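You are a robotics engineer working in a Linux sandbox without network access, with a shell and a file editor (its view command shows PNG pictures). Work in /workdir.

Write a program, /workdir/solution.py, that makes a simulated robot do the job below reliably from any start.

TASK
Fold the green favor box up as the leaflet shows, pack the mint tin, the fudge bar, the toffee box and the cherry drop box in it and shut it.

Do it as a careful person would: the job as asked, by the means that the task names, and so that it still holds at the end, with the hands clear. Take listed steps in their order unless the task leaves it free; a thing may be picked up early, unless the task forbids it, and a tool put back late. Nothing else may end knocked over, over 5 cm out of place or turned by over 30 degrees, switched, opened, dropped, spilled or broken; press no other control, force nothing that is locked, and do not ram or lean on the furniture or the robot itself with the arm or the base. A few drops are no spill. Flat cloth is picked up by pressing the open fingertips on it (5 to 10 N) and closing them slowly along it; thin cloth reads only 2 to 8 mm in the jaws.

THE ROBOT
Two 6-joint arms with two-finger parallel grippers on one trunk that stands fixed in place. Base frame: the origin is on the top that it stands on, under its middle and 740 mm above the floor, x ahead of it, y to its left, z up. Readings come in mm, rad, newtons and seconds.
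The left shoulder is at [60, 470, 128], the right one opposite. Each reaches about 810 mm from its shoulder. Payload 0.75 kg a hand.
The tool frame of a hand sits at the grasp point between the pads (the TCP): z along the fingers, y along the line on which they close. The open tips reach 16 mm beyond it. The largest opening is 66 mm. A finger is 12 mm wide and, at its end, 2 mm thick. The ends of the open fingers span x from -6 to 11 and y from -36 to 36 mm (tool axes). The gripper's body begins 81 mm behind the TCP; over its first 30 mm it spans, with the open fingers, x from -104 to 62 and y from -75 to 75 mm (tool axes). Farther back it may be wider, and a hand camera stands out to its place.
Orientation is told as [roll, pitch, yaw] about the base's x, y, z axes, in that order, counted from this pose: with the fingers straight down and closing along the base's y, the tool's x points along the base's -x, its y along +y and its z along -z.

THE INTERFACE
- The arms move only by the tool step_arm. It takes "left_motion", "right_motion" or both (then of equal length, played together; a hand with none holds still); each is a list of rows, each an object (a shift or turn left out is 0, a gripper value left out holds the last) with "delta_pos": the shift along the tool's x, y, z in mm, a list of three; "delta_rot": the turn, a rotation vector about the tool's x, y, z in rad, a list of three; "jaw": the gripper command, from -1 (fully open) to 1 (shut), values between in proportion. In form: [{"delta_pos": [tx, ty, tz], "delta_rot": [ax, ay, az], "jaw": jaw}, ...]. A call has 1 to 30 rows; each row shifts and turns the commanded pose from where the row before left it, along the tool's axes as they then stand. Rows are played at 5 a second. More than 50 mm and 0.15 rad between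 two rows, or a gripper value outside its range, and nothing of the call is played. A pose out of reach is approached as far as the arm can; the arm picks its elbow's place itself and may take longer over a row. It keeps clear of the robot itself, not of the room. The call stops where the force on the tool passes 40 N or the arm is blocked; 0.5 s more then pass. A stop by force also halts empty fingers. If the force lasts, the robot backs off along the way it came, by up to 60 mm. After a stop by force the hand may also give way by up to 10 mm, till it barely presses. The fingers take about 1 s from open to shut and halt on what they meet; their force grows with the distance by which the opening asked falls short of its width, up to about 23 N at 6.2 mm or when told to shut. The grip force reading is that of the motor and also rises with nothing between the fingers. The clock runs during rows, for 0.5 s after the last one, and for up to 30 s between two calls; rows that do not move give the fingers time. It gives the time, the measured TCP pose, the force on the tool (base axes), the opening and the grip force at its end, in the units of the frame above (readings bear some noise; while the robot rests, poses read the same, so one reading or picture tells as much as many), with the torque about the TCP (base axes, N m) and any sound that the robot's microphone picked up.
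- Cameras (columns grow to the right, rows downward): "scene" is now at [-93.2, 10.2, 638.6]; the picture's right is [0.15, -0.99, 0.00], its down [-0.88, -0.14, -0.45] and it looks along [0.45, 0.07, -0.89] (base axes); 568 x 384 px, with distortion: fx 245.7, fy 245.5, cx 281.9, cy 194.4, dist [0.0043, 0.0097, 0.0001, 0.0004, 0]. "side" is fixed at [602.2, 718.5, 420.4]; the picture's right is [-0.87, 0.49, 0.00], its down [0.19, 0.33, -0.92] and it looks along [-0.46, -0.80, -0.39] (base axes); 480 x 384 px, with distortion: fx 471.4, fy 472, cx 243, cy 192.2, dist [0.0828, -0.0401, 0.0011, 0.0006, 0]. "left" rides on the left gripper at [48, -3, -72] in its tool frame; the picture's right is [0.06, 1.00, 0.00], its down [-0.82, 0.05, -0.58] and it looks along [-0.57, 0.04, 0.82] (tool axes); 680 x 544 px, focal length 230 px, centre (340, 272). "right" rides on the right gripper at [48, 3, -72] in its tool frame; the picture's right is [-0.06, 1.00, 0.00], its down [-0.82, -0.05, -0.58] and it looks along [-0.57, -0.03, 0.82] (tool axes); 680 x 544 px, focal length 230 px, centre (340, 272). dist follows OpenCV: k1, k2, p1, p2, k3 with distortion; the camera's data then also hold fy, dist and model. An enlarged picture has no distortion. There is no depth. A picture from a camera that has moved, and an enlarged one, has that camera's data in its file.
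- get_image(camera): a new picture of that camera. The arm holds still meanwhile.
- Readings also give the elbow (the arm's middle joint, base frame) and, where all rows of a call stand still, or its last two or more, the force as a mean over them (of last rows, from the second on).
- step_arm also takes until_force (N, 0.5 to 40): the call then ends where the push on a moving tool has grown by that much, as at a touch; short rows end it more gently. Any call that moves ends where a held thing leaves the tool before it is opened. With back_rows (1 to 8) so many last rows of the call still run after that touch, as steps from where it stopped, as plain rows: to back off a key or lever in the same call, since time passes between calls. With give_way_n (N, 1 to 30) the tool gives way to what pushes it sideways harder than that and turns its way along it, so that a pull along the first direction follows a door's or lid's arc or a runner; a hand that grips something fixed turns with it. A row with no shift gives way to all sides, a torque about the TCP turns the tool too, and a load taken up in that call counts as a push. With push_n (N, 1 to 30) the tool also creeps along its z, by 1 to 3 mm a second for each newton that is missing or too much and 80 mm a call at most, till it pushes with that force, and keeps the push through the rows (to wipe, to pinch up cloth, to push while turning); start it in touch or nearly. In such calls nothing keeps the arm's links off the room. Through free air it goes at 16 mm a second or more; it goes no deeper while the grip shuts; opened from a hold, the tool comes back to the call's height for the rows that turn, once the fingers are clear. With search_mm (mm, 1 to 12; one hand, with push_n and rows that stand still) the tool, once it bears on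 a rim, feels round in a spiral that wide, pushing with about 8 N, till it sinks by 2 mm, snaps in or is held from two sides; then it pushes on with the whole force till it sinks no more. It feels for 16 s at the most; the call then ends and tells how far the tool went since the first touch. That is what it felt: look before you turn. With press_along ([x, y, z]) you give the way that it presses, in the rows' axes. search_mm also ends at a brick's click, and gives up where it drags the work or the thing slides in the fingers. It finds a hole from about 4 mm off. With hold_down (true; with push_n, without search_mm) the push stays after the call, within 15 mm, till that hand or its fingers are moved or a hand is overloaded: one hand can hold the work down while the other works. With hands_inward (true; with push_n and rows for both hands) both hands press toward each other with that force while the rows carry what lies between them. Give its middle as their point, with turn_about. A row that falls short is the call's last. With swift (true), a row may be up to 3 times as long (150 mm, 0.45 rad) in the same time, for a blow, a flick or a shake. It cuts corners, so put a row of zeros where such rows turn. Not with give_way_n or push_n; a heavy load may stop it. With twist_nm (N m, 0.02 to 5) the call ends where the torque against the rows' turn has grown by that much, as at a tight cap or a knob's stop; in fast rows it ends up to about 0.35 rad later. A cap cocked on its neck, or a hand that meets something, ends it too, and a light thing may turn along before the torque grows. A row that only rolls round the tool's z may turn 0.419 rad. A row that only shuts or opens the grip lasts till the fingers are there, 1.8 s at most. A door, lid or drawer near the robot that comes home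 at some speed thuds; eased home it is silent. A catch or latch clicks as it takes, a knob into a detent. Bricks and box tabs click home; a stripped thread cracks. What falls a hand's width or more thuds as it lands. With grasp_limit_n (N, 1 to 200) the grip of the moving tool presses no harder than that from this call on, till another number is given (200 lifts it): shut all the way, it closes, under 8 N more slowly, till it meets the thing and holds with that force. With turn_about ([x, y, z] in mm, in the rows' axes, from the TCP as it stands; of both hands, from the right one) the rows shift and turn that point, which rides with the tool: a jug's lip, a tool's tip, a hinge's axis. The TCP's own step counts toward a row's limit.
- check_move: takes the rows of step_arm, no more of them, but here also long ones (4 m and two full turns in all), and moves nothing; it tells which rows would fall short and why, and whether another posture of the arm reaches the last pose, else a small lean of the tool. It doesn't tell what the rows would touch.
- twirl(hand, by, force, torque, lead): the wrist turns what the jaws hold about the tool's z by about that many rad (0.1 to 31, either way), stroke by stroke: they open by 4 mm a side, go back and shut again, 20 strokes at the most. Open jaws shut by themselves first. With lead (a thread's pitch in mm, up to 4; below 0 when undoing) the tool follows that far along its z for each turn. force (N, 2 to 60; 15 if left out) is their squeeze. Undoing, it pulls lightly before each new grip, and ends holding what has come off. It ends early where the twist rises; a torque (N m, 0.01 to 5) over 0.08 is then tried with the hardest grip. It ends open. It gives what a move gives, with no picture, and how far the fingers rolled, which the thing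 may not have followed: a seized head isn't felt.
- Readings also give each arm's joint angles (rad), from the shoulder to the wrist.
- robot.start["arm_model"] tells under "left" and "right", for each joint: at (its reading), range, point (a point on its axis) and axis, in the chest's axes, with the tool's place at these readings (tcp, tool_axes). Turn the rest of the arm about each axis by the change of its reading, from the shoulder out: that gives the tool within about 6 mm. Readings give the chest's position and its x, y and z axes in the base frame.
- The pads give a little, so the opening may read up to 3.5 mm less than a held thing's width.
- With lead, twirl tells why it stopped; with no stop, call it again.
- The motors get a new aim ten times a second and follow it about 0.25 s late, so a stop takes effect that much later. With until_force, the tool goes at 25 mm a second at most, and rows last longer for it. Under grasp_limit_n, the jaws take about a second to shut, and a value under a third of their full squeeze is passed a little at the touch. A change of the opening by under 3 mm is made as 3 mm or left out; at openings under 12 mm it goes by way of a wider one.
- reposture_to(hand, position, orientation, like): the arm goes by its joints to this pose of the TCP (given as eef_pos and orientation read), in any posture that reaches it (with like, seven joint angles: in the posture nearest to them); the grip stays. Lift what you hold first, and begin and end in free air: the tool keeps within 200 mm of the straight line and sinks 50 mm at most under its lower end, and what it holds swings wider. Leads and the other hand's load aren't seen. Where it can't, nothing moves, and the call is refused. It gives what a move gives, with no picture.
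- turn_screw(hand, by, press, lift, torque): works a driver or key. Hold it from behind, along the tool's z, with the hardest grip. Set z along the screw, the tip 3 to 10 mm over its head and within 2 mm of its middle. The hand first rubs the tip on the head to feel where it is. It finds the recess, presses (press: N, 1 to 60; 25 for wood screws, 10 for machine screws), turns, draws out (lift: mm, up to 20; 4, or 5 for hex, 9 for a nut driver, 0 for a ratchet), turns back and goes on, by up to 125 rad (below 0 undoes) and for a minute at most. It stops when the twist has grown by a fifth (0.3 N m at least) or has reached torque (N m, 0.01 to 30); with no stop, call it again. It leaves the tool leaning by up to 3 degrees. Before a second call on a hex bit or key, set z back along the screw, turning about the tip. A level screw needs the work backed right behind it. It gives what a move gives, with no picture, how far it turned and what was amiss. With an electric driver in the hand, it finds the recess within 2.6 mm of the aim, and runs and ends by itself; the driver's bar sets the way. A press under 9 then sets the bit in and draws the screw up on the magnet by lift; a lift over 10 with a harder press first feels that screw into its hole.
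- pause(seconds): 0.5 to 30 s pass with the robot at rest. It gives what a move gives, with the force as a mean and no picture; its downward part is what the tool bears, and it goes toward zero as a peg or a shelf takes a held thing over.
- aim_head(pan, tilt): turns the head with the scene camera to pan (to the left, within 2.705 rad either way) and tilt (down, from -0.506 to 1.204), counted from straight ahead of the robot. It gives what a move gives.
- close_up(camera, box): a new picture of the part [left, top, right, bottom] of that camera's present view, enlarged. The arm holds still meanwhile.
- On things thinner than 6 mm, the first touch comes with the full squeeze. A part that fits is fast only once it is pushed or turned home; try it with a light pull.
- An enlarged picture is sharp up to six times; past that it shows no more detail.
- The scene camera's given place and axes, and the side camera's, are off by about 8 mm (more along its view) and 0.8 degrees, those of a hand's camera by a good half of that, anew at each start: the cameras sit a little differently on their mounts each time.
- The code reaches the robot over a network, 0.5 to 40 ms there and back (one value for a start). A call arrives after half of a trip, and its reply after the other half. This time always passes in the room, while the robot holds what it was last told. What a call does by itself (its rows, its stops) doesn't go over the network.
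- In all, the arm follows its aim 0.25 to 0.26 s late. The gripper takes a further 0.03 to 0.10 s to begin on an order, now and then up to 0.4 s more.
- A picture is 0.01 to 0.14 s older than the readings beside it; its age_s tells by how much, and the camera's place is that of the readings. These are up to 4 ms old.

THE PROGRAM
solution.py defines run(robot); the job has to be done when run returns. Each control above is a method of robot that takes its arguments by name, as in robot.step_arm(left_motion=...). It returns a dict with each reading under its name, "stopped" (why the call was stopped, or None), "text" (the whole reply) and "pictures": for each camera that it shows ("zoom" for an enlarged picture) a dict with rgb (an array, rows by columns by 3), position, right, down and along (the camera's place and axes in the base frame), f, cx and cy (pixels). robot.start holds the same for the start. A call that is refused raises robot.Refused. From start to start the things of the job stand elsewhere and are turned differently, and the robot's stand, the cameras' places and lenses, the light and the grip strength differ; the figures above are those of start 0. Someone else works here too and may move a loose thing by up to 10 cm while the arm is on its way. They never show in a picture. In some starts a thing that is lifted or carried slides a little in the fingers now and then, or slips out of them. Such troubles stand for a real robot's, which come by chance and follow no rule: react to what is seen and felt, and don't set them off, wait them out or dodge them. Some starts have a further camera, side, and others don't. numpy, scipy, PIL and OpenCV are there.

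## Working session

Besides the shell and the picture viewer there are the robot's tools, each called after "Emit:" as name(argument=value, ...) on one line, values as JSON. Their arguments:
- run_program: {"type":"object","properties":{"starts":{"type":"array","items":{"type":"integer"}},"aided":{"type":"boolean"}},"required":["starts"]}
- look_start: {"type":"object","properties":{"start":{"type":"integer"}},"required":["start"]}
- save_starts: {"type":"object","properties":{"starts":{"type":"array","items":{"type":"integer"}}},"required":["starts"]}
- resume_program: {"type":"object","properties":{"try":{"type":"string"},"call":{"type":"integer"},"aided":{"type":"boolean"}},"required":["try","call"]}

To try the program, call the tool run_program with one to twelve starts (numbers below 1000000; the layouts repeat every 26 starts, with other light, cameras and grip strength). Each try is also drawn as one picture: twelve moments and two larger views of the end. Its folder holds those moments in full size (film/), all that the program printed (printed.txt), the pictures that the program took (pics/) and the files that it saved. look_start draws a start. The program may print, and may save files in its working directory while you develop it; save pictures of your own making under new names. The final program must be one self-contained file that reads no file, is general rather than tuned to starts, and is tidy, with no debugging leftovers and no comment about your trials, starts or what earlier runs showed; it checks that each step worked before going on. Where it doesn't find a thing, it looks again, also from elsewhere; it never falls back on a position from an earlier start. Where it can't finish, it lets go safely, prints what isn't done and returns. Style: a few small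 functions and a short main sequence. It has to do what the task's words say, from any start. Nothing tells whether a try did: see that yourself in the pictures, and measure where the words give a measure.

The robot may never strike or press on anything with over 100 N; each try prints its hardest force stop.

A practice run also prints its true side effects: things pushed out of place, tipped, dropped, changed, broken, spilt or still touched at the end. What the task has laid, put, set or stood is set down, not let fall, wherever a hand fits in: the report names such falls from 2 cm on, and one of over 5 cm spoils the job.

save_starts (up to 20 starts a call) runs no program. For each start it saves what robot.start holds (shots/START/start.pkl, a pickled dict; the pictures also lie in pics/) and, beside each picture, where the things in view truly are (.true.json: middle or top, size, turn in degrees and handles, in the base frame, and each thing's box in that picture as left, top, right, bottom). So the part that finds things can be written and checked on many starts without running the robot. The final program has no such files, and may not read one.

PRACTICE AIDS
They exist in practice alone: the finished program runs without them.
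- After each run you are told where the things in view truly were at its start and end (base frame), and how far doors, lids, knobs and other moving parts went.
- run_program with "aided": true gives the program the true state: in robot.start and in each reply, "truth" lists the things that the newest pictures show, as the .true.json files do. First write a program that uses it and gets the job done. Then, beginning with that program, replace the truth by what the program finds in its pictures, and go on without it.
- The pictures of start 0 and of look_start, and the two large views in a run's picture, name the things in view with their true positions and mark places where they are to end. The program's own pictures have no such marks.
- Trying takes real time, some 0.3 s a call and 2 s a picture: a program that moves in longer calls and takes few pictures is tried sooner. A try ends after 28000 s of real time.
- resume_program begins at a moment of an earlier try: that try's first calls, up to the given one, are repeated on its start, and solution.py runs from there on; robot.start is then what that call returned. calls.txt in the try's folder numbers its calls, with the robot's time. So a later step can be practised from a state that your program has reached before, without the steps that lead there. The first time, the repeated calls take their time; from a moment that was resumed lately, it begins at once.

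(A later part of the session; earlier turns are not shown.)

View /workdir/tmp/w.png

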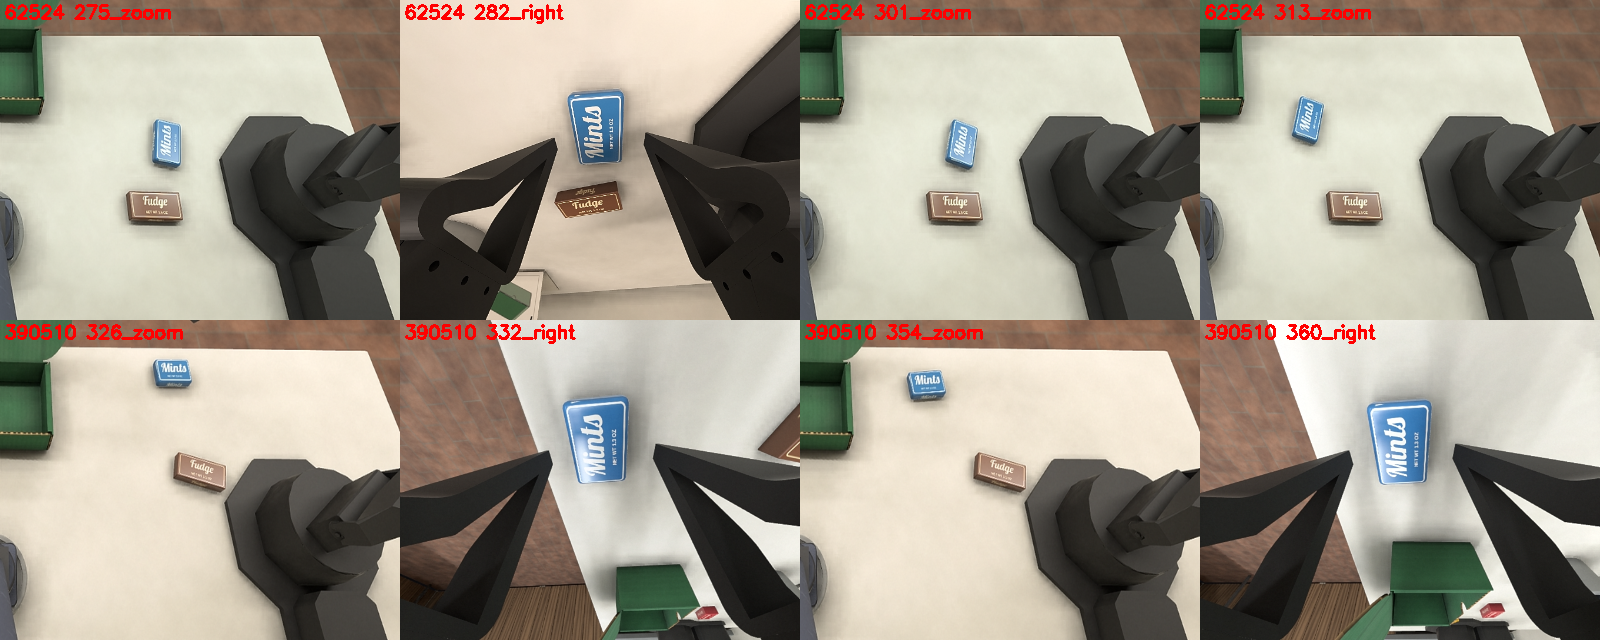

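Emit:
run_program(starts=[490831,496234,491805,171423,972841,906413,97743,589300,644717,239486,525401,559238])

```text
start 490831: the program ran to its end; ended at 805 s after 538 calls; force stops 0; side effects: none; picture: runs/094_start490831/film.png
truly, at the start (base frame, mm): green favor box middle [242.0, -32.0, 2.0], turned 100.0 degrees; mint tin middle [195.0, -305.0, 9.0], turned -110.0 degrees; green favor box inside top [238.0, -33.0, 3.0], turned 100.0 degrees; fudge bar middle [254.0, -413.0, 9.0], turned 9.0 degrees; toffee box middle [164.0, 260.0, 9.0], turned -3.0 degrees; cherry drop box middle [268.0, 266.0, 9.0], turned 169.0 degrees; green favor box right front ear middle [300.0, 93.0, 2.0], turned to -0.0 degrees (shut 90.0, open 0.0); green favor box front wall middle [321.0, -18.0, 2.0], turned to 0.0 degrees (shut 90.0, open 0.0); green favor box right outer wall middle [221.0, 86.0, 2.0], turned to -0.0 degrees (shut 90.0, open 0.0); green favor box right wall top middle [216.0, 116.0, 2.0], turned to 0.0 degrees (shut 90.0, open 0.0); green favor box right inner wall middle [211.0, 145.0, 2.0], turned to 0.0 degrees (shut 90.0, open 0.0); green favor box left inner wall middle [273.0, -208.0, 2.0], turned to 0.0 degrees (shut 90.0, open 0.0); green favor box left wall top middle [268.0, -180.0, 2.0], turned to 0.0 degrees (shut 90.0, open 0.0); green favor box right back ear middle [144.0, 66.0, 2.0], turned to 0.0 degrees (shut 90.0, open 0.0); green favor box left outer wall middle [262.0, -150.0, 2.0], turned to -0.0 degrees (shut 90.0, open 0.0); green favor box left front ear middle [339.0, -130.0, 2.0], turned to -0.0 degrees (shut 90.0, open 0.0)
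truly, at the end (base frame, mm): green favor box middle [250.0, -2.0, 2.0], turned -94.0 degrees; mint tin middle [278.0, -50.0, 12.0], turned -94.0 degrees; green favor box inside top [254.0, -2.0, 3.0], turned -94.0 degrees; fudge bar middle [287.0, 32.0, 12.0], turned 86.0 degrees; toffee box middle [245.0, 42.0, 12.0], turned -93.0 degrees; cherry drop box middle [236.0, -40.0, 12.0], turned -94.0 degrees; green favor box left wall top middle [256.0, 88.0, 54.0], turned to 91.1 degrees (shut 90.0, open 0.0); green favor box right wall top middle [243.0, -92.0, 55.0], turned to 90.5 degrees (shut 90.0, open 0.0); green favor box right back ear middle [273.0, -94.0, 26.0], turned to 89.5 degrees (shut 90.0, open 0.0); green favor box left outer wall middle [256.0, 91.0, 28.0], turned to 89.5 degrees (shut 90.0, open 0.0); green favor box right outer wall middle [243.0, -95.0, 28.0], turned to 89.5 degrees (shut 90.0, open 0.0); green favor box left back ear middle [286.0, 86.0, 26.0], turned to 89.5 degrees (shut 90.0, open 0.0); green favor box left inner wall middle [256.0, 84.0, 28.0], turned to 88.2 degrees (shut 90.0, open 0.0); green favor box left lid wing middle [256.0, 80.0, 33.0], turned to 88.8 degrees (shut 90.0, open 0.0); green favor box right inner wall middle [243.0, -88.0, 28.0], turned to 88.8 degrees (shut 90.0, open 0.0); green favor box right lid wing middle [244.0, -84.0, 33.0], turned to 88.8 degrees (shut 90.0, open 0.0)
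truly, parts that move: green favor box right front ear turns from 90 (shut) to 0 (open) degrees: -0 at the start, -29.5 to 153 on the way, 89.5 at the end; green favor box front wall turns from 90 (shut) to 0 (open) degrees: 0 at the start, 0 to 147.2 on the way, 89 at the end; green favor box right outer wall turns from 90 (shut) to 0 (open) degrees: -0 at the start, -0 to 90.5 on the way, 89.5 at the end; green favor box right wall top turns from 90 (shut) to 0 (open) degrees: 0 at the start, 0 to 98.7 on the way, 90.5 at the end; green favor box right inner wall turns from 90 (shut) to 0 (open) degrees: 0 at the start, 0 to 101.4 on the way, 88.8 at the end; green favor box left inner wall turns from 90 (shut) to 0 (open) degrees: 0 at the start, 0 to 108.2 on the way, 88.2 at the end; green favor box left wall top turns from 90 (shut) to 0 (open) degrees: 0 at the start, 0 to 99.3 on the way, 91.1 at the end; green favor box right back ear turns from 90 (shut) to 0 (open) degrees: 0 at the start, -74.1 to 152.3 on the way, 89.5 at the end
Trouble: a move was stopped: stopped in row 10 (right hand): the held thing left the tool; the commanded pose is now the measured one
Trouble: the cherry drop box is not where it was
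The box is folded, packed and shut.

start 496234: the program ran to its end; ended at 812 s after 553 calls; force stops 0; side effects: none; picture: runs/094_start496234/film.png
truly, at the start (base frame, mm): green favor box middle [223.0, -11.0, 2.0], turned 93.0 degrees; mint tin middle [26.0, -306.0, 9.0], turned 116.0 degrees; green favor box inside top [219.0, -11.0, 3.0], turned 93.0 degrees; fudge bar middle [167.0, -274.0, 9.0], turned -66.0 degrees; toffee box middle [62.0, 231.0, 9.0], turned -8.0 degrees; cherry drop box middle [72.0, 339.0, 9.0], turned 111.0 degrees; green favor box right front ear middle [296.0, 107.0, 2.0], turned to -0.0 degrees (shut 90.0, open 0.0); green favor box right inner wall middle [213.0, 168.0, 2.0], turned to 0.0 degrees (shut 90.0, open 0.0); green favor box right wall top middle [215.0, 139.0, 2.0], turned to 0.0 degrees (shut 90.0, open 0.0); green favor box right outer wall middle [216.0, 109.0, 2.0], turned to -0.0 degrees (shut 90.0, open 0.0); green favor box front wall middle [303.0, -7.0, 2.0], turned to 0.0 degrees (shut 90.0, open 0.0); green favor box left front ear middle [308.0, -120.0, 2.0], turned to -0.0 degrees (shut 90.0, open 0.0); green favor box left inner wall middle [233.0, -190.0, 2.0], turned to 0.0 degrees (shut 90.0, open 0.0); green favor box left wall top middle [231.0, -161.0, 2.0], turned to 0.0 degrees (shut 90.0, open 0.0); green favor box left outer wall middle [230.0, -131.0, 2.0], turned to -0.0 degrees (shut 90.0, open 0.0); green favor box right back ear middle [138.0, 98.0, 2.0], turned to 0.0 degrees (shut 90.0, open 0.0)
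truly, at the end (base frame, mm): green favor box middle [243.0, 5.0, 2.0], turned -91.0 degrees; mint tin middle [274.0, -41.0, 12.0], turned 89.0 degrees; green favor box inside top [247.0, 5.0, 3.0], turned -91.0 degrees; fudge bar middle [279.0, 40.0, 12.0], turned -91.0 degrees; toffee box middle [234.0, 45.0, 12.0], turned -91.0 degrees; cherry drop box middle [231.0, -33.0, 12.0], turned 90.0 degrees; green favor box left wall top middle [245.0, 95.0, 55.0], turned to 88.2 degrees (shut 90.0, open 0.0); green favor box right wall top middle [241.0, -86.0, 55.0], turned to 90.0 degrees (shut 90.0, open 0.0); green favor box left outer wall middle [245.0, 98.0, 28.0], turned to 89.5 degrees (shut 90.0, open 0.0); green favor box left back ear middle [274.0, 94.0, 26.0], turned to 89.5 degrees (shut 90.0, open 0.0); green favor box right back ear middle [271.0, -86.0, 26.0], turned to 89.5 degrees (shut 90.0, open 0.0); green favor box right outer wall middle [241.0, -89.0, 28.0], turned to 89.5 degrees (shut 90.0, open 0.0); green favor box left inner wall middle [244.0, 91.0, 29.0], turned to 91.1 degrees (shut 90.0, open 0.0); green favor box left lid wing middle [244.0, 87.0, 34.0], turned to 88.8 degrees (shut 90.0, open 0.0); green favor box right inner wall middle [241.0, -82.0, 29.0], turned to 89.2 degrees (shut 90.0, open 0.0); green favor box right lid wing middle [241.0, -78.0, 34.0], turned to 88.7 degrees (shut 90.0, open 0.0)
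truly, parts that move: green favor box right front ear turns from 90 (shut) to 0 (open) degrees: -0 at the start, -33.7 to 155.3 on the way, 89.5 at the end; green favor box right inner wall turns from 90 (shut) to 0 (open) degrees: 0 at the start, 0 to 101.2 on the way, 89.2 at the end; green favor box right wall top turns from 90 (shut) to 0 (open) degrees: 0 at the start, 0 to 98.2 on the way, 90 at the end; green favor box right outer wall turns from 90 (shut) to 0 (open) degrees: -0 at the start, -0 to 90.5 on the way, 89.5 at the end; green favor box front wall turns from 90 (shut) to 0 (open) degrees: 0 at the start, 0 to 148.2 on the way, 89.1 at the end; green favor box left front ear turns from 90 (shut) to 0 (open) degrees: -0 at the start, -33.7 to 152.5 on the way, 89.5 at the end; green favor box left inner wall turns from 90 (shut) to 0 (open) degrees: 0 at the start, 0 to 109.5 on the way, 91.1 at the end; green favor box left wall top turns from 90 (shut) to 0 (open) degrees: 0 at the start, 0 to 98.7 on the way, 88.2 at the end
Trouble: the mint tin had to be drawn clear first
Trouble: the cherry drop box had to be drawn clear first
The box is folded, packed and shut.

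start 491805: the program ran to its end; ended at 849 s after 584 calls; force stops 0; side effects: none; picture: runs/094_start491805/film.png
truly, at the start (base frame, mm): green favor box middle [195.0, -5.0, 2.0], turned 80.0 degrees; mint tin middle [272.0, -215.0, 9.0], turned 153.0 degrees; green favor box inside top [192.0, -4.0, 3.0], turned 80.0 degrees; fudge bar middle [155.0, -314.0, 9.0], turned 8.0 degrees; toffee box middle [312.0, 154.0, 9.0], turned 130.0 degrees; cherry drop box middle [275.0, 250.0, 9.0], turned 166.0 degrees; green favor box right front ear middle [292.0, 94.0, 2.0], turned to -0.0 degrees (shut 90.0, open 0.0); green favor box right wall top middle [220.0, 143.0, 2.0], turned to 0.0 degrees (shut 90.0, open 0.0); green favor box right outer wall middle [215.0, 114.0, 2.0], turned to -0.0 degrees (shut 90.0, open 0.0); green favor box right inner wall middle [225.0, 172.0, 2.0], turned to 0.0 degrees (shut 90.0, open 0.0); green favor box left front ear middle [255.0, -130.0, 2.0], turned to -0.0 degrees (shut 90.0, open 0.0); green favor box front wall middle [275.0, -18.0, 2.0], turned to 0.0 degrees (shut 90.0, open 0.0); green favor box right back ear middle [136.0, 120.0, 2.0], turned to 0.0 degrees (shut 90.0, open 0.0); green favor box left wall top middle [171.0, -153.0, 2.0], turned to -0.0 degrees (shut 90.0, open 0.0); green favor box left outer wall middle [176.0, -123.0, 2.0], turned to -0.0 degrees (shut 90.0, open 0.0); green favor box left inner wall middle [166.0, -181.0, 2.0], turned to -0.0 degrees (shut 90.0, open 0.0)
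truly, at the end (base frame, mm): green favor box middle [246.0, -1.0, 2.0], turned -92.0 degrees; mint tin middle [276.0, -46.0, 12.0], turned 88.0 degrees; green favor box inside top [250.0, -1.0, 3.0], turned -92.0 degrees; fudge bar middle [282.0, 35.0, 12.0], turned 88.0 degrees; toffee box middle [239.0, 44.0, 12.0], turned 89.0 degrees; cherry drop box middle [233.0, -39.0, 12.0], turned -92.0 degrees; green favor box left wall top middle [250.0, 90.0, 55.0], turned to 89.8 degrees (shut 90.0, open 0.0); green favor box right wall top middle [242.0, -91.0, 55.0], turned to 89.9 degrees (shut 90.0, open 0.0); green favor box right back ear middle [272.0, -92.0, 26.0], turned to 89.5 degrees (shut 90.0, open 0.0); green favor box left outer wall middle [250.0, 93.0, 28.0], turned to 89.5 degrees (shut 90.0, open 0.0); green favor box right outer wall middle [242.0, -94.0, 28.0], turned to 89.5 degrees (shut 90.0, open 0.0); green favor box left back ear middle [279.0, 88.0, 26.0], turned to 89.5 degrees (shut 90.0, open 0.0); green favor box left lid wing middle [249.0, 82.0, 35.0], turned to 88.7 degrees (shut 90.0, open 0.0); green favor box left inner wall middle [249.0, 86.0, 29.0], turned to 89.4 degrees (shut 90.0, open 0.0); green favor box right lid wing middle [242.0, -83.0, 35.0], turned to 88.7 degrees (shut 90.0, open 0.0); green favor box right inner wall middle [242.0, -87.0, 29.0], turned to 89.3 degrees (shut 90.0, open 0.0)
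truly, parts that move: green favor box right front ear turns from 90 (shut) to 0 (open) degrees: -0 at the start, -35.9 to 152.3 on the way, 89.5 at the end; green favor box right wall top turns from 90 (shut) to 0 (open) degrees: 0 at the start, 0 to 98.4 on the way, 89.9 at the end; green favor box right outer wall turns from 90 (shut) to 0 (open) degrees: -0 at the start, -0 to 90.5 on the way, 89.5 at the end; green favor box right inner wall turns from 90 (shut) to 0 (open) degrees: 0 at the start, 0 to 109.9 on the way, 89.3 at the end; green favor box left front ear turns from 90 (shut) to 0 (open) degrees: -0 at the start, -35.9 to 152.1 on the way, 89.5 at the end; green favor box front wall turns from 90 (shut) to 0 (open) degrees: 0 at the start, 0 to 148.7 on the way, 89 at the end; green favor box right back ear turns from 90 (shut) to 0 (open) degrees: 0 at the start, -64.5 to 153.5 on the way, 89.5 at the end; green favor box left wall top turns from 90 (shut) to 0 (open) degrees: -0 at the start, -0 to 98.4 on the way, 89.8 at the end
Trouble: the fudge bar had to be drawn clear first
The box is folded, packed and shut.

start 171423: the program ran to its end; ended at 759 s after 479 calls; force stops 0; side effects: none; picture: runs/094_start171423/film.png
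truly, at the start (base frame, mm): green favor box middle [274.0, 98.0, 2.0], turned 115.0 degrees; mint tin middle [182.0, -308.0, 9.0], turned 54.0 degrees; green favor box inside top [271.0, 96.0, 3.0], turned 115.0 degrees; fudge bar middle [301.0, -346.0, 9.0], turned -158.0 degrees; toffee box middle [295.0, 372.0, 9.0], turned -5.0 degrees; cherry drop box middle [77.0, 316.0, 9.0], turned 61.0 degrees; green favor box left inner wall middle [351.0, -64.0, 2.0], turned to 0.0 degrees (shut 90.0, open 0.0); green favor box left wall top middle [338.0, -37.0, 2.0], turned to 0.0 degrees (shut 90.0, open 0.0); green favor box left outer wall middle [326.0, -10.0, 2.0], turned to -0.0 degrees (shut 90.0, open 0.0); green favor box left back ear middle [251.0, -38.0, 2.0], turned to 0.0 degrees (shut 90.0, open 0.0); green favor box left front ear middle [394.0, 30.0, 2.0], turned to -0.0 degrees (shut 90.0, open 0.0); green favor box left lid wing middle [173.0, -62.0, 2.0], turned to 0.0 degrees (shut 90.0, open 0.0); green favor box front wall middle [347.0, 133.0, 2.0], turned to 0.0 degrees (shut 90.0, open 0.0); green favor box back wall middle [201.0, 64.0, 2.0], turned to -0.0 degrees (shut 90.0, open 0.0); green favor box right front ear middle [297.0, 235.0, 2.0], turned to -0.0 degrees (shut 90.0, open 0.0); green favor box right outer wall middle [223.0, 207.0, 2.0], turned to -0.0 degrees (shut 90.0, open 0.0)
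truly, at the end (base frame, mm): green favor box middle [240.0, 0.0, 2.0], turned -94.0 degrees; mint tin middle [269.0, -46.0, 12.0], turned 86.0 degrees; green favor box inside top [244.0, 0.0, 3.0], turned -94.0 degrees; fudge bar middle [277.0, 34.0, 12.0], turned -94.0 degrees; toffee box middle [234.0, 42.0, 12.0], turned -94.0 degrees; cherry drop box middle [226.0, -35.0, 12.0], turned 87.0 degrees; green favor box left wall top middle [246.0, 90.0, 55.0], turned to 89.4 degrees (shut 90.0, open 0.0); green favor box right wall top middle [234.0, -90.0, 55.0], turned to 90.1 degrees (shut 90.0, open 0.0); green favor box left outer wall middle [246.0, 94.0, 28.0], turned to 89.5 degrees (shut 90.0, open 0.0); green favor box left back ear middle [276.0, 88.0, 26.0], turned to 89.5 degrees (shut 90.0, open 0.0); green favor box right back ear middle [264.0, -91.0, 26.0], turned to 89.5 degrees (shut 90.0, open 0.0); green favor box right outer wall middle [234.0, -93.0, 28.0], turned to 89.5 degrees (shut 90.0, open 0.0); green favor box left inner wall middle [246.0, 87.0, 29.0], turned to 89.9 degrees (shut 90.0, open 0.0); green favor box left lid wing middle [246.0, 83.0, 33.0], turned to 88.8 degrees (shut 90.0, open 0.0); green favor box left front ear middle [215.0, 92.0, 27.0], turned to 89.5 degrees (shut 90.0, open 0.0); green favor box right inner wall middle [235.0, -86.0, 29.0], turned to 89.1 degrees (shut 90.0, open 0.0)
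truly, parts that move: green favor box left inner wall turns from 90 (shut) to 0 (open) degrees: 0 at the start, 0 to 109.4 on the way, 89.9 at the end; green favor box left wall top turns from 90 (shut) to 0 (open) degrees: 0 at the start, 0 to 99 on the way, 89.4 at the end; green favor box left outer wall turns from 90 (shut) to 0 (open) degrees: -0 at the start, -0 to 90.5 on the way, 89.5 at the end; green favor box left back ear turns from 90 (shut) to 0 (open) degrees: 0 at the start, -41.1 to 153 on the way, 89.5 at the end; green favor box left front ear turns from 90 (shut) to 0 (open) degrees: -0 at the start, -21.4 to 153.2 on the way, 89.5 at the end; green favor box left lid wing turns from 90 (shut) to 0 (open) degrees: 0 at the start, 0 to 111.9 on the way, 88.8 at the end; green favor box front wall turns from 90 (shut) to 0 (open) degrees: 0 at the start, 0 to 143.9 on the way, 89 at the end; green favor box back wall turns from 90 (shut) to 0 (open) degrees: -0 at the start, -0.1 to 159.6 on the way, 91.4 at the end
Trouble: the cherry drop box had to be drawn clear first
The box is folded, packed and shut.

start 972841: the program ran to its end; ended at 750 s after 468 calls; force stops 0; side effects: none; picture: runs/094_start972841/film.png
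truly, at the start (base frame, mm): green favor box middle [241.0, -69.0, 2.0], turned 115.0 degrees; mint tin middle [166.0, -320.0, 9.0], turned -142.0 degrees; green favor box inside top [237.0, -71.0, 3.0], turned 115.0 degrees; fudge bar middle [268.0, -502.0, 9.0], turned -46.0 degrees; toffee box middle [283.0, 327.0, 9.0], turned 91.0 degrees; cherry drop box middle [113.0, 264.0, 9.0], turned 177.0 degrees; green favor box front wall middle [313.0, -35.0, 2.0], turned to 0.0 degrees (shut 90.0, open 0.0); green favor box right front ear middle [264.0, 67.0, 2.0], turned to -0.0 degrees (shut 90.0, open 0.0); green favor box right outer wall middle [189.0, 39.0, 2.0], turned to -0.0 degrees (shut 90.0, open 0.0); green favor box right wall top middle [177.0, 66.0, 2.0], turned to 0.0 degrees (shut 90.0, open 0.0); green favor box left inner wall middle [317.0, -231.0, 2.0], turned to 0.0 degrees (shut 90.0, open 0.0); green favor box right inner wall middle [164.0, 93.0, 2.0], turned to 0.0 degrees (shut 90.0, open 0.0); green favor box left wall top middle [305.0, -205.0, 2.0], turned to 0.0 degrees (shut 90.0, open 0.0); green favor box left outer wall middle [292.0, -178.0, 2.0], turned to -0.0 degrees (shut 90.0, open 0.0); green favor box left front ear middle [361.0, -138.0, 2.0], turned to -0.0 degrees (shut 90.0, open 0.0); green favor box back wall middle [168.0, -104.0, 2.0], turned to -0.0 degrees (shut 90.0, open 0.0)
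truly, at the end (base frame, mm): green favor box middle [243.0, -3.0, 2.0], turned -93.0 degrees; mint tin middle [272.0, -49.0, 12.0], turned -93.0 degrees; green favor box inside top [247.0, -3.0, 3.0], turned -93.0 degrees; fudge bar middle [279.0, 31.0, 12.0], turned 87.0 degrees; toffee box middle [236.0, 37.0, 12.0], turned 87.0 degrees; cherry drop box middle [228.0, -39.0, 12.0], turned 87.0 degrees; green favor box left wall top middle [248.0, 87.0, 55.0], turned to 90.9 degrees (shut 90.0, open 0.0); green favor box right wall top middle [238.0, -93.0, 55.0], turned to 90.2 degrees (shut 90.0, open 0.0); green favor box right back ear middle [267.0, -95.0, 26.0], turned to 89.5 degrees (shut 90.0, open 0.0); green favor box left outer wall middle [248.0, 91.0, 28.0], turned to 89.5 degrees (shut 90.0, open 0.0); green favor box right outer wall middle [237.0, -96.0, 28.0], turned to 89.5 degrees (shut 90.0, open 0.0); green favor box left back ear middle [278.0, 85.0, 26.0], turned to 89.5 degrees (shut 90.0, open 0.0); green favor box left inner wall middle [248.0, 83.0, 28.0], turned to 88.3 degrees (shut 90.0, open 0.0); green favor box left lid wing middle [248.0, 79.0, 33.0], turned to 88.8 degrees (shut 90.0, open 0.0); green favor box right inner wall middle [238.0, -89.0, 29.0], turned to 89.1 degrees (shut 90.0, open 0.0); green favor box right lid wing middle [238.0, -85.0, 33.0], turned to 88.8 degrees (shut 90.0, open 0.0)
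truly, parts that move: green favor box front wall turns from 90 (shut) to 0 (open) degrees: 0 at the start, 0 to 147.8 on the way, 89.1 at the end; green favor box right front ear turns from 90 (shut) to 0 (open) degrees: -0 at the start, -32.3 to 153.8 on the way, 89.5 at the end; green favor box right outer wall turns from 90 (shut) to 0 (open) degrees: -0 at the start, -0 to 90.5 on the way, 89.5 at the end; green favor box right wall top turns from 90 (shut) to 0 (open) degrees: 0 at the start, 0 to 98.6 on the way, 90.2 at the end; green favor box left inner wall turns from 90 (shut) to 0 (open) degrees: 0 at the start, 0 to 102.5 on the way, 88.3 at the end; green favor box right inner wall turns from 90 (shut) to 0 (open) degrees: 0 at the start, 0 to 107 on the way, 89.1 at the end; green favor box left wall top turns from 90 (shut) to 0 (open) degrees: 0 at the start, 0 to 93.5 on the way, 90.9 at the end; green favor box left outer wall turns from 90 (shut) to 0 (open) degrees: -0 at the start, -0 to 90.5 on the way, 89.5 at the end
The box is folded, packed and shut.

start 906413: the program ran to its end; ended at 841 s after 570 calls; force stops 0; side effects: none; picture: runs/094_start906413/film.png
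truly, at the start (base frame, mm): green favor box middle [223.0, -14.0, 2.0], turned 79.0 degrees; mint tin middle [277.0, -246.0, 9.0], turned 25.0 degrees; green favor box inside top [219.0, -13.0, 3.0], turned 79.0 degrees; fudge bar middle [107.0, -317.0, 9.0], turned -98.0 degrees; toffee box middle [136.0, 320.0, 9.0], turned 153.0 degrees; cherry drop box middle [288.0, 280.0, 9.0], turned 132.0 degrees; green favor box left front ear middle [278.0, -140.0, 2.0], turned to -0.0 degrees (shut 90.0, open 0.0); green favor box right front ear middle [323.0, 82.0, 2.0], turned to -0.0 degrees (shut 90.0, open 0.0); green favor box left outer wall middle [199.0, -131.0, 2.0], turned to -0.0 degrees (shut 90.0, open 0.0); green favor box right wall top middle [253.0, 133.0, 2.0], turned to 0.0 degrees (shut 90.0, open 0.0); green favor box right inner wall middle [258.0, 162.0, 2.0], turned to 0.0 degrees (shut 90.0, open 0.0); green favor box right outer wall middle [247.0, 104.0, 2.0], turned to -0.0 degrees (shut 90.0, open 0.0); green favor box left wall top middle [193.0, -160.0, 2.0], turned to 0.0 degrees (shut 90.0, open 0.0); green favor box front wall middle [301.0, -29.0, 2.0], turned to 0.0 degrees (shut 90.0, open 0.0); green favor box left inner wall middle [187.0, -189.0, 2.0], turned to 0.0 degrees (shut 90.0, open 0.0); green favor box left back ear middle [123.0, -109.0, 2.0], turned to 0.0 degrees (shut 90.0, open 0.0)
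truly, at the end (base frame, mm): green favor box middle [230.0, -2.0, 2.0], turned -92.0 degrees; mint tin middle [260.0, -48.0, 12.0], turned 88.0 degrees; green favor box inside top [234.0, -3.0, 3.0], turned -92.0 degrees; fudge bar middle [266.0, 32.0, 12.0], turned -92.0 degrees; toffee box middle [221.0, 40.0, 12.0], turned 88.0 degrees; cherry drop box middle [216.0, -39.0, 12.0], turned 88.0 degrees; green favor box right wall top middle [227.0, -93.0, 55.0], turned to 89.9 degrees (shut 90.0, open 0.0); green favor box left wall top middle [233.0, 88.0, 55.0], turned to 89.0 degrees (shut 90.0, open 0.0); green favor box right back ear middle [256.0, -94.0, 26.0], turned to 89.5 degrees (shut 90.0, open 0.0); green favor box right outer wall middle [226.0, -96.0, 28.0], turned to 89.5 degrees (shut 90.0, open 0.0); green favor box left outer wall middle [233.0, 91.0, 28.0], turned to 89.5 degrees (shut 90.0, open 0.0); green favor box left back ear middle [263.0, 87.0, 26.0], turned to 89.5 degrees (shut 90.0, open 0.0); green favor box right inner wall middle [227.0, -89.0, 29.0], turned to 89.3 degrees (shut 90.0, open 0.0); green favor box right lid wing middle [227.0, -85.0, 33.0], turned to 88.8 degrees (shut 90.0, open 0.0); green favor box left inner wall middle [233.0, 84.0, 29.0], turned to 90.3 degrees (shut 90.0, open 0.0); green favor box left lid wing middle [232.0, 80.0, 33.0], turned to 88.8 degrees (shut 90.0, open 0.0)
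truly, parts that move: green favor box left front ear turns from 90 (shut) to 0 (open) degrees: -0 at the start, -35 to 151.5 on the way, 89.5 at the end; green favor box right front ear turns from 90 (shut) to 0 (open) degrees: -0 at the start, -35 to 154.8 on the way, 89.5 at the end; green favor box left outer wall turns from 90 (shut) to 0 (open) degrees: -0 at the start, -0.1 to 90.5 on the way, 89.5 at the end; green favor box right wall top turns from 90 (shut) to 0 (open) degrees: 0 at the start, 0 to 99 on the way, 89.9 at the end; green favor box right inner wall turns from 90 (shut) to 0 (open) degrees: 0 at the start, 0 to 100.7 on the way, 89.3 at the end; green favor box right outer wall turns from 90 (shut) to 0 (open) degrees: -0 at the start, -0 to 90.5 on the way, 89.5 at the end; green favor box left wall top turns from 90 (shut) to 0 (open) degrees: 0 at the start, 0 to 99.1 on the way, 89 at the end; green favor box front wall turns from 90 (shut) to 0 (open) degrees: 0 at the start, 0 to 148.4 on the way, 89 at the end
Trouble: the fudge bar had to be drawn clear first
Trouble: the toffee box had to be drawn clear first
The box is folded, packed and shut.

start 97743: the program ran to its end; ended at 818 s after 543 calls; force stops 0; side effects: none; picture: runs/094_start97743/film.png
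truly, at the start (base frame, mm): green favor box middle [269.0, 13.0, 2.0], turned 121.0 degrees; mint tin middle [239.0, -232.0, 9.0], turned 65.0 degrees; green favor box inside top [266.0, 11.0, 3.0], turned 121.0 degrees; fudge bar middle [90.0, -223.0, 9.0], turned -95.0 degrees; toffee box middle [221.0, 365.0, 9.0], turned 8.0 degrees; cherry drop box middle [71.0, 149.0, 9.0], turned -143.0 degrees; green favor box left back ear middle [259.0, -125.0, 2.0], turned to 0.0 degrees (shut 90.0, open 0.0); green favor box left outer wall middle [330.0, -90.0, 2.0], turned to -0.0 degrees (shut 90.0, open 0.0); green favor box left wall top middle [346.0, -116.0, 2.0], turned to 0.0 degrees (shut 90.0, open 0.0); green favor box left inner wall middle [361.0, -141.0, 2.0], turned to 0.0 degrees (shut 90.0, open 0.0); green favor box back wall middle [200.0, -28.0, 2.0], turned to -0.0 degrees (shut 90.0, open 0.0); green favor box left lid wing middle [183.0, -156.0, 2.0], turned to 0.0 degrees (shut 90.0, open 0.0); green favor box right front ear middle [279.0, 151.0, 2.0], turned to -0.0 degrees (shut 90.0, open 0.0); green favor box left front ear middle [395.0, -44.0, 2.0], turned to -0.0 degrees (shut 90.0, open 0.0); green favor box lid middle [132.0, -69.0, 2.0], turned to -0.0 degrees (shut 90.0, open 0.0); green favor box front wall middle [338.0, 54.0, 2.0], turned to 0.0 degrees (shut 90.0, open 0.0)
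truly, at the end (base frame, mm): green favor box middle [250.0, -1.0, 2.0], turned -90.0 degrees; mint tin middle [282.0, -46.0, 12.0], turned 90.0 degrees; green favor box inside top [254.0, -1.0, 3.0], turned -90.0 degrees; fudge bar middle [285.0, 35.0, 12.0], turned -90.0 degrees; toffee box middle [242.0, 42.0, 12.0], turned -90.0 degrees; cherry drop box middle [239.0, -38.0, 12.0], turned -89.0 degrees; green favor box left wall top middle [251.0, 89.0, 54.0], turned to 91.3 degrees (shut 90.0, open 0.0); green favor box right wall top middle [250.0, -91.0, 55.0], turned to 90.0 degrees (shut 90.0, open 0.0); green favor box left outer wall middle [251.0, 93.0, 28.0], turned to 89.5 degrees (shut 90.0, open 0.0); green favor box left back ear middle [281.0, 89.0, 26.0], turned to 89.5 degrees (shut 90.0, open 0.0); green favor box right outer wall middle [250.0, -95.0, 28.0], turned to 89.5 degrees (shut 90.0, open 0.0); green favor box right back ear middle [280.0, -91.0, 26.0], turned to 89.5 degrees (shut 90.0, open 0.0); green favor box left inner wall middle [251.0, 85.0, 28.0], turned to 88.0 degrees (shut 90.0, open 0.0); green favor box left lid wing middle [251.0, 81.0, 33.0], turned to 88.8 degrees (shut 90.0, open 0.0); green favor box right inner wall middle [250.0, -87.0, 29.0], turned to 89.2 degrees (shut 90.0, open 0.0); green favor box right lid wing middle [250.0, -83.0, 33.0], turned to 88.8 degrees (shut 90.0, open 0.0)
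truly, parts that move: green favor box left back ear turns from 90 (shut) to 0 (open) degrees: 0 at the start, -41.3 to 150.2 on the way, 89.5 at the end; green favor box left outer wall turns from 90 (shut) to 0 (open) degrees: -0 at the start, -0 to 90.5 on the way, 89.5 at the end; green favor box left wall top turns from 90 (shut) to 0 (open) degrees: 0 at the start, 0 to 99 on the way, 91.3 at the end; green favor box left inner wall turns from 90 (shut) to 0 (open) degrees: 0 at the start, 0 to 100.5 on the way, 88 at the end; green favor box back wall turns from 90 (shut) to 0 (open) degrees: -0 at the start, -0.1 to 159.9 on the way, 91.3 at the end; green favor box left lid wing turns from 90 (shut) to 0 (open) degrees: 0 at the start, -0.2 to 110.9 on the way, 88.8 at the end; green favor box right front ear turns from 90 (shut) to 0 (open) degrees: -0 at the start, -31.5 to 152 on the way, 89.5 at the end; green favor box left front ear turns from 90 (shut) to 0 (open) degrees: -0 at the start, -31.5 to 154.4 on the way, 89.5 at the end
Trouble: the toffee box is not where it was
Trouble: the toffee box had to be drawn clear first
The box is folded, packed and shut.

start 589300: the program ran to its end; ended at 782 s after 516 calls; force stops 0; side effects: none; picture: runs/094_start589300/film.png
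truly, at the start (base frame, mm): green favor box middle [243.0, -31.0, 2.0], turned 58.0 degrees; mint tin middle [171.0, -289.0, 9.0], turned -143.0 degrees; green favor box inside top [240.0, -29.0, 3.0], turned 58.0 degrees; fudge bar middle [345.0, -277.0, 9.0], turned 113.0 degrees; toffee box middle [321.0, 225.0, 9.0], turned 58.0 degrees; cherry drop box middle [86.0, 277.0, 9.0], turned 73.0 degrees; green favor box right inner wall middle [339.0, 121.0, 2.0], turned to 0.0 degrees (shut 90.0, open 0.0); green favor box right wall top middle [323.0, 96.0, 2.0], turned to 0.0 degrees (shut 90.0, open 0.0); green favor box right outer wall middle [307.0, 71.0, 2.0], turned to -0.0 degrees (shut 90.0, open 0.0); green favor box right front ear middle [370.0, 23.0, 2.0], turned to -0.0 degrees (shut 90.0, open 0.0); green favor box right back ear middle [237.0, 107.0, 2.0], turned to 0.0 degrees (shut 90.0, open 0.0); green favor box right lid wing middle [161.0, 140.0, 2.0], turned to 0.0 degrees (shut 90.0, open 0.0); green favor box left front ear middle [249.0, -169.0, 2.0], turned to -0.0 degrees (shut 90.0, open 0.0); green favor box front wall middle [311.0, -74.0, 2.0], turned to 0.0 degrees (shut 90.0, open 0.0); green favor box back wall middle [175.0, 12.0, 2.0], turned to -0.0 degrees (shut 90.0, open 0.0); green favor box left outer wall middle [179.0, -132.0, 2.0], turned to -0.0 degrees (shut 90.0, open 0.0)
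truly, at the end (base frame, mm): green favor box middle [238.0, 4.0, 2.0], turned -93.0 degrees; mint tin middle [268.0, -40.0, 12.0], turned -93.0 degrees; green favor box inside top [242.0, 4.0, 3.0], turned -93.0 degrees; fudge bar middle [275.0, 43.0, 12.0], turned 87.0 degrees; toffee box middle [231.0, 47.0, 12.0], turned 87.0 degrees; cherry drop box middle [224.0, -36.0, 12.0], turned 88.0 degrees; green favor box left wall top middle [243.0, 94.0, 55.0], turned to 90.2 degrees (shut 90.0, open 0.0); green favor box right wall top middle [234.0, -86.0, 55.0], turned to 89.3 degrees (shut 90.0, open 0.0); green favor box left outer wall middle [244.0, 98.0, 28.0], turned to 89.5 degrees (shut 90.0, open 0.0); green favor box left back ear middle [273.0, 92.0, 26.0], turned to 89.5 degrees (shut 90.0, open 0.0); green favor box left inner wall middle [243.0, 90.0, 29.0], turned to 89.0 degrees (shut 90.0, open 0.0); green favor box left lid wing middle [243.0, 86.0, 33.0], turned to 88.8 degrees (shut 90.0, open 0.0); green favor box right back ear middle [263.0, -88.0, 26.0], turned to 89.5 degrees (shut 90.0, open 0.0); green favor box right outer wall middle [233.0, -89.0, 28.0], turned to 89.5 degrees (shut 90.0, open 0.0); green favor box left front ear middle [213.0, 96.0, 27.0], turned to 89.5 degrees (shut 90.0, open 0.0); green favor box right inner wall middle [234.0, -82.0, 29.0], turned to 89.9 degrees (shut 90.0, open 0.0)
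truly, parts that move: green favor box right inner wall turns from 90 (shut) to 0 (open) degrees: 0 at the start, 0 to 110.1 on the way, 89.9 at the end; green favor box right wall top turns from 90 (shut) to 0 (open) degrees: 0 at the start, 0 to 98.4 on the way, 89.3 at the end; green favor box right outer wall turns from 90 (shut) to 0 (open) degrees: -0 at the start, -0 to 90.5 on the way, 89.5 at the end; green favor box right front ear turns from 90 (shut) to 0 (open) degrees: -0 at the start, -42.2 to 156 on the way, 89.5 at the end; green favor box right back ear turns from 90 (shut) to 0 (open) degrees: 0 at the start, -74.2 to 153.4 on the way, 89.5 at the end; green favor box right lid wing turns from 90 (shut) to 0 (open) degrees: 0 at the start, -1.8 to 111.3 on the way, 88.8 at the end; green favor box left front ear turns from 90 (shut) to 0 (open) degrees: -0 at the start, -42.2 to 153.3 on the way, 89.5 at the end; green favor box front wall turns from 90 (shut) to 0 (open) degrees: 0 at the start, 0 to 150.2 on the way, 89.1 at the end
Trouble: the mint tin is not where it was
The box is folded, packed and shut.

start 644717: the program ran to its end; ended at 841 s after 588 calls; force stops 0; side effects: none; picture: runs/094_start644717/film.png
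truly, at the start (base frame, mm): green favor box middle [171.0, -18.0, 2.0], turned 118.0 degrees; mint tin middle [160.0, -354.0, 9.0], turned -51.0 degrees; green favor box inside top [167.0, -20.0, 3.0], turned 118.0 degrees; fudge bar middle [67.0, -242.0, 9.0], turned 9.0 degrees; toffee box middle [97.0, 300.0, 9.0], turned 151.0 degrees; cherry drop box middle [275.0, 328.0, 9.0], turned 121.0 degrees; green favor box front wall middle [242.0, 19.0, 2.0], turned to 0.0 degrees (shut 90.0, open 0.0); green favor box right front ear middle [188.0, 119.0, 2.0], turned to -0.0 degrees (shut 90.0, open 0.0); green favor box left inner wall middle [254.0, -177.0, 2.0], turned to 0.0 degrees (shut 90.0, open 0.0); green favor box left wall top middle [240.0, -151.0, 2.0], turned to 0.0 degrees (shut 90.0, open 0.0); green favor box left front ear middle [293.0, -82.0, 2.0], turned to -0.0 degrees (shut 90.0, open 0.0); green favor box left outer wall middle [226.0, -125.0, 2.0], turned to -0.0 degrees (shut 90.0, open 0.0); green favor box right outer wall middle [115.0, 88.0, 2.0], turned to -0.0 degrees (shut 90.0, open 0.0); green favor box right wall top middle [101.0, 115.0, 2.0], turned to 0.0 degrees (shut 90.0, open 0.0); green favor box left back ear middle [153.0, -156.0, 2.0], turned to 0.0 degrees (shut 90.0, open 0.0); green favor box right inner wall middle [88.0, 140.0, 2.0], turned to 0.0 degrees (shut 90.0, open 0.0)
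truly, at the end (base frame, mm): green favor box middle [246.0, -6.0, 2.0], turned -93.0 degrees; mint tin middle [276.0, -49.0, 12.0], turned -93.0 degrees; green favor box inside top [250.0, -6.0, 3.0], turned -93.0 degrees; fudge bar middle [282.0, 28.0, 12.0], turned 87.0 degrees; toffee box middle [238.0, 36.0, 12.0], turned 88.0 degrees; cherry drop box middle [232.0, -42.0, 12.0], turned 89.0 degrees; green favor box right wall top middle [242.0, -96.0, 55.0], turned to 90.4 degrees (shut 90.0, open 0.0); green favor box left wall top middle [250.0, 84.0, 55.0], turned to 88.9 degrees (shut 90.0, open 0.0); green favor box right back ear middle [272.0, -97.0, 26.0], turned to 89.5 degrees (shut 90.0, open 0.0); green favor box right outer wall middle [242.0, -99.0, 28.0], turned to 89.5 degrees (shut 90.0, open 0.0); green favor box right inner wall middle [242.0, -92.0, 28.0], turned to 88.8 degrees (shut 90.0, open 0.0); green favor box right lid wing middle [242.0, -88.0, 33.0], turned to 88.8 degrees (shut 90.0, open 0.0); green favor box left outer wall middle [250.0, 88.0, 28.0], turned to 89.5 degrees (shut 90.0, open 0.0); green favor box left back ear middle [280.0, 83.0, 26.0], turned to 89.5 degrees (shut 90.0, open 0.0); green favor box right front ear middle [211.0, -94.0, 27.0], turned to 89.5 degrees (shut 90.0, open 0.0); green favor box left inner wall middle [250.0, 80.0, 29.0], turned to 90.3 degrees (shut 90.0, open 0.0)
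truly, parts that move: green favor box front wall turns from 90 (shut) to 0 (open) degrees: 0 at the start, 0 to 153.6 on the way, 89.1 at the end; green favor box right front ear turns from 90 (shut) to 0 (open) degrees: -0 at the start, -54.3 to 155.6 on the way, 89.5 at the end; green favor box left inner wall turns from 90 (shut) to 0 (open) degrees: 0 at the start, 0 to 110 on the way, 90.3 at the end; green favor box left wall top turns from 90 (shut) to 0 (open) degrees: 0 at the start, 0 to 99.3 on the way, 88.9 at the end; green favor box left front ear turns from 90 (shut) to 0 (open) degrees: -0 at the start, -54.3 to 154 on the way, 89.5 at the end; green favor box left outer wall turns from 90 (shut) to 0 (open) degrees: -0 at the start, -0 to 90.5 on the way, 89.5 at the end; green favor box right outer wall turns from 90 (shut) to 0 (open) degrees: -0 at the start, -0 to 90.5 on the way, 89.5 at the end; green favor box right wall top turns from 90 (shut) to 0 (open) degrees: 0 at the start, 0 to 99.2 on the way, 90.4 at the end
Trouble: the mint tin had to be drawn clear first
Trouble: the toffee box had to be drawn clear first
The box is folded, packed and shut.

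start 239486: the program ran to its end; ended at 786 s after 521 calls; force stops 0; side effects: none; picture: runs/094_start239486/film.png
truly, at the start (base frame, mm): green favor box middle [226.0, 27.0, 2.0], turned 99.0 degrees; mint tin middle [181.0, -317.0, 9.0], turned -153.0 degrees; green favor box inside top [222.0, 26.0, 3.0], turned 99.0 degrees; fudge bar middle [175.0, -209.0, 9.0], turned -44.0 degrees; toffee box middle [221.0, 351.0, 9.0], turned 131.0 degrees; cherry drop box middle [89.0, 242.0, 9.0], turned -93.0 degrees; green favor box right front ear middle [286.0, 152.0, 2.0], turned to -0.0 degrees (shut 90.0, open 0.0); green favor box left front ear middle [322.0, -72.0, 2.0], turned to -0.0 degrees (shut 90.0, open 0.0); green favor box left wall top middle [250.0, -121.0, 2.0], turned to 0.0 degrees (shut 90.0, open 0.0); green favor box left inner wall middle [254.0, -150.0, 2.0], turned to 0.0 degrees (shut 90.0, open 0.0); green favor box right wall top middle [202.0, 175.0, 2.0], turned to 0.0 degrees (shut 90.0, open 0.0); green favor box left outer wall middle [245.0, -92.0, 2.0], turned to -0.0 degrees (shut 90.0, open 0.0); green favor box right inner wall middle [197.0, 204.0, 2.0], turned to 0.0 degrees (shut 90.0, open 0.0); green favor box right outer wall middle [207.0, 145.0, 2.0], turned to -0.0 degrees (shut 90.0, open 0.0); green favor box front wall middle [305.0, 40.0, 2.0], turned to 0.0 degrees (shut 90.0, open 0.0); green favor box left back ear middle [166.0, -98.0, 2.0], turned to 0.0 degrees (shut 90.0, open 0.0)
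truly, at the end (base frame, mm): green favor box middle [240.0, 0.0, 2.0], turned -95.0 degrees; mint tin middle [267.0, -47.0, 12.0], turned -95.0 degrees; green favor box inside top [244.0, 0.0, 3.0], turned -95.0 degrees; fudge bar middle [277.0, 36.0, 12.0], turned -95.0 degrees; toffee box middle [236.0, 42.0, 12.0], turned 84.0 degrees; cherry drop box middle [225.0, -37.0, 12.0], turned -94.0 degrees; green favor box left wall top middle [247.0, 90.0, 54.0], turned to 91.6 degrees (shut 90.0, open 0.0); green favor box right wall top middle [232.0, -89.0, 55.0], turned to 88.2 degrees (shut 90.0, open 0.0); green favor box left outer wall middle [248.0, 94.0, 28.0], turned to 89.5 degrees (shut 90.0, open 0.0); green favor box left back ear middle [277.0, 88.0, 26.0], turned to 89.5 degrees (shut 90.0, open 0.0); green favor box right back ear middle [262.0, -92.0, 26.0], turned to 89.5 degrees (shut 90.0, open 0.0); green favor box left inner wall middle [247.0, 86.0, 28.0], turned to 87.7 degrees (shut 90.0, open 0.0); green favor box left lid wing middle [247.0, 83.0, 33.0], turned to 88.8 degrees (shut 90.0, open 0.0); green favor box right outer wall middle [232.0, -93.0, 28.0], turned to 89.5 degrees (shut 90.0, open 0.0); green favor box left front ear middle [217.0, 93.0, 27.0], turned to 89.5 degrees (shut 90.0, open 0.0); green favor box right inner wall middle [232.0, -86.0, 29.0], turned to 91.0 degrees (shut 90.0, open 0.0)
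truly, parts that move: green favor box right front ear turns from 90 (shut) to 0 (open) degrees: -0 at the start, -38.3 to 154.1 on the way, 89.5 at the end; green favor box left front ear turns from 90 (shut) to 0 (open) degrees: -0 at the start, -38.3 to 158.1 on the way, 89.5 at the end; green favor box left wall top turns from 90 (shut) to 0 (open) degrees: 0 at the start, 0 to 98.9 on the way, 91.6 at the end; green favor box left inner wall turns from 90 (shut) to 0 (open) degrees: 0 at the start, 0 to 100.4 on the way, 87.7 at the end; green favor box right wall top turns from 90 (shut) to 0 (open) degrees: 0 at the start, 0 to 99.3 on the way, 88.2 at the end; green favor box left outer wall turns from 90 (shut) to 0 (open) degrees: -0 at the start, -0.1 to 90.5 on the way, 89.5 at the end; green favor box right inner wall turns from 90 (shut) to 0 (open) degrees: 0 at the start, 0 to 108.8 on the way, 91 at the end; green favor box right outer wall turns from 90 (shut) to 0 (open) degrees: -0 at the start, -0 to 90.5 on the way, 89.5 at the end
Trouble: the toffee box is not where it was
The box is folded, packed and shut.

start 525401: the program ran to its end; ended at 743 s after 466 calls; force stops 0; side effects: none; picture: runs/094_start525401/film.png
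truly, at the start (base frame, mm): green favor box middle [246.0, 55.0, 2.0], turned 97.0 degrees; mint tin middle [312.0, -305.0, 9.0], turned 10.0 degrees; green favor box inside top [242.0, 54.0, 3.0], turned 97.0 degrees; fudge bar middle [221.0, -240.0, 9.0], turned -165.0 degrees; toffee box middle [316.0, 339.0, 9.0], turned 43.0 degrees; cherry drop box middle [86.0, 256.0, 9.0], turned -15.0 degrees; green favor box left front ear middle [339.0, -48.0, 2.0], turned to -0.0 degrees (shut 90.0, open 0.0); green favor box left outer wall middle [261.0, -64.0, 2.0], turned to -0.0 degrees (shut 90.0, open 0.0); green favor box left wall top middle [265.0, -94.0, 2.0], turned to 0.0 degrees (shut 90.0, open 0.0); green favor box left inner wall middle [268.0, -123.0, 2.0], turned to 0.0 degrees (shut 90.0, open 0.0); green favor box front wall middle [326.0, 65.0, 2.0], turned to 0.0 degrees (shut 90.0, open 0.0); green favor box left back ear middle [182.0, -68.0, 2.0], turned to 0.0 degrees (shut 90.0, open 0.0); green favor box right front ear middle [311.0, 177.0, 2.0], turned to -0.0 degrees (shut 90.0, open 0.0); green favor box right wall top middle [227.0, 203.0, 2.0], turned to 0.0 degrees (shut 90.0, open 0.0); green favor box right outer wall middle [231.0, 174.0, 2.0], turned to -0.0 degrees (shut 90.0, open 0.0); green favor box right inner wall middle [224.0, 232.0, 2.0], turned to 0.0 degrees (shut 90.0, open 0.0)
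truly, at the end (base frame, mm): green favor box middle [235.0, -2.0, 2.0], turned -94.0 degrees; mint tin middle [264.0, -48.0, 12.0], turned 86.0 degrees; green favor box inside top [239.0, -3.0, 3.0], turned -94.0 degrees; fudge bar middle [272.0, 32.0, 12.0], turned -94.0 degrees; toffee box middle [227.0, 39.0, 12.0], turned 86.0 degrees; cherry drop box middle [220.0, -37.0, 12.0], turned -94.0 degrees; green favor box left wall top middle [242.0, 88.0, 54.0], turned to 91.5 degrees (shut 90.0, open 0.0); green favor box right wall top middle [229.0, -92.0, 55.0], turned to 90.7 degrees (shut 90.0, open 0.0); green favor box left outer wall middle [242.0, 91.0, 28.0], turned to 89.5 degrees (shut 90.0, open 0.0); green favor box right back ear middle [259.0, -94.0, 26.0], turned to 89.5 degrees (shut 90.0, open 0.0); green favor box left back ear middle [271.0, 85.0, 26.0], turned to 89.5 degrees (shut 90.0, open 0.0); green favor box right outer wall middle [229.0, -96.0, 28.0], turned to 89.5 degrees (shut 90.0, open 0.0); green favor box left inner wall middle [241.0, 84.0, 28.0], turned to 87.7 degrees (shut 90.0, open 0.0); green favor box left lid wing middle [241.0, 80.0, 33.0], turned to 88.8 degrees (shut 90.0, open 0.0); green favor box left front ear middle [211.0, 90.0, 27.0], turned to 89.5 degrees (shut 90.0, open 0.0); green favor box right inner wall middle [229.0, -89.0, 28.0], turned to 88.5 degrees (shut 90.0, open 0.0)
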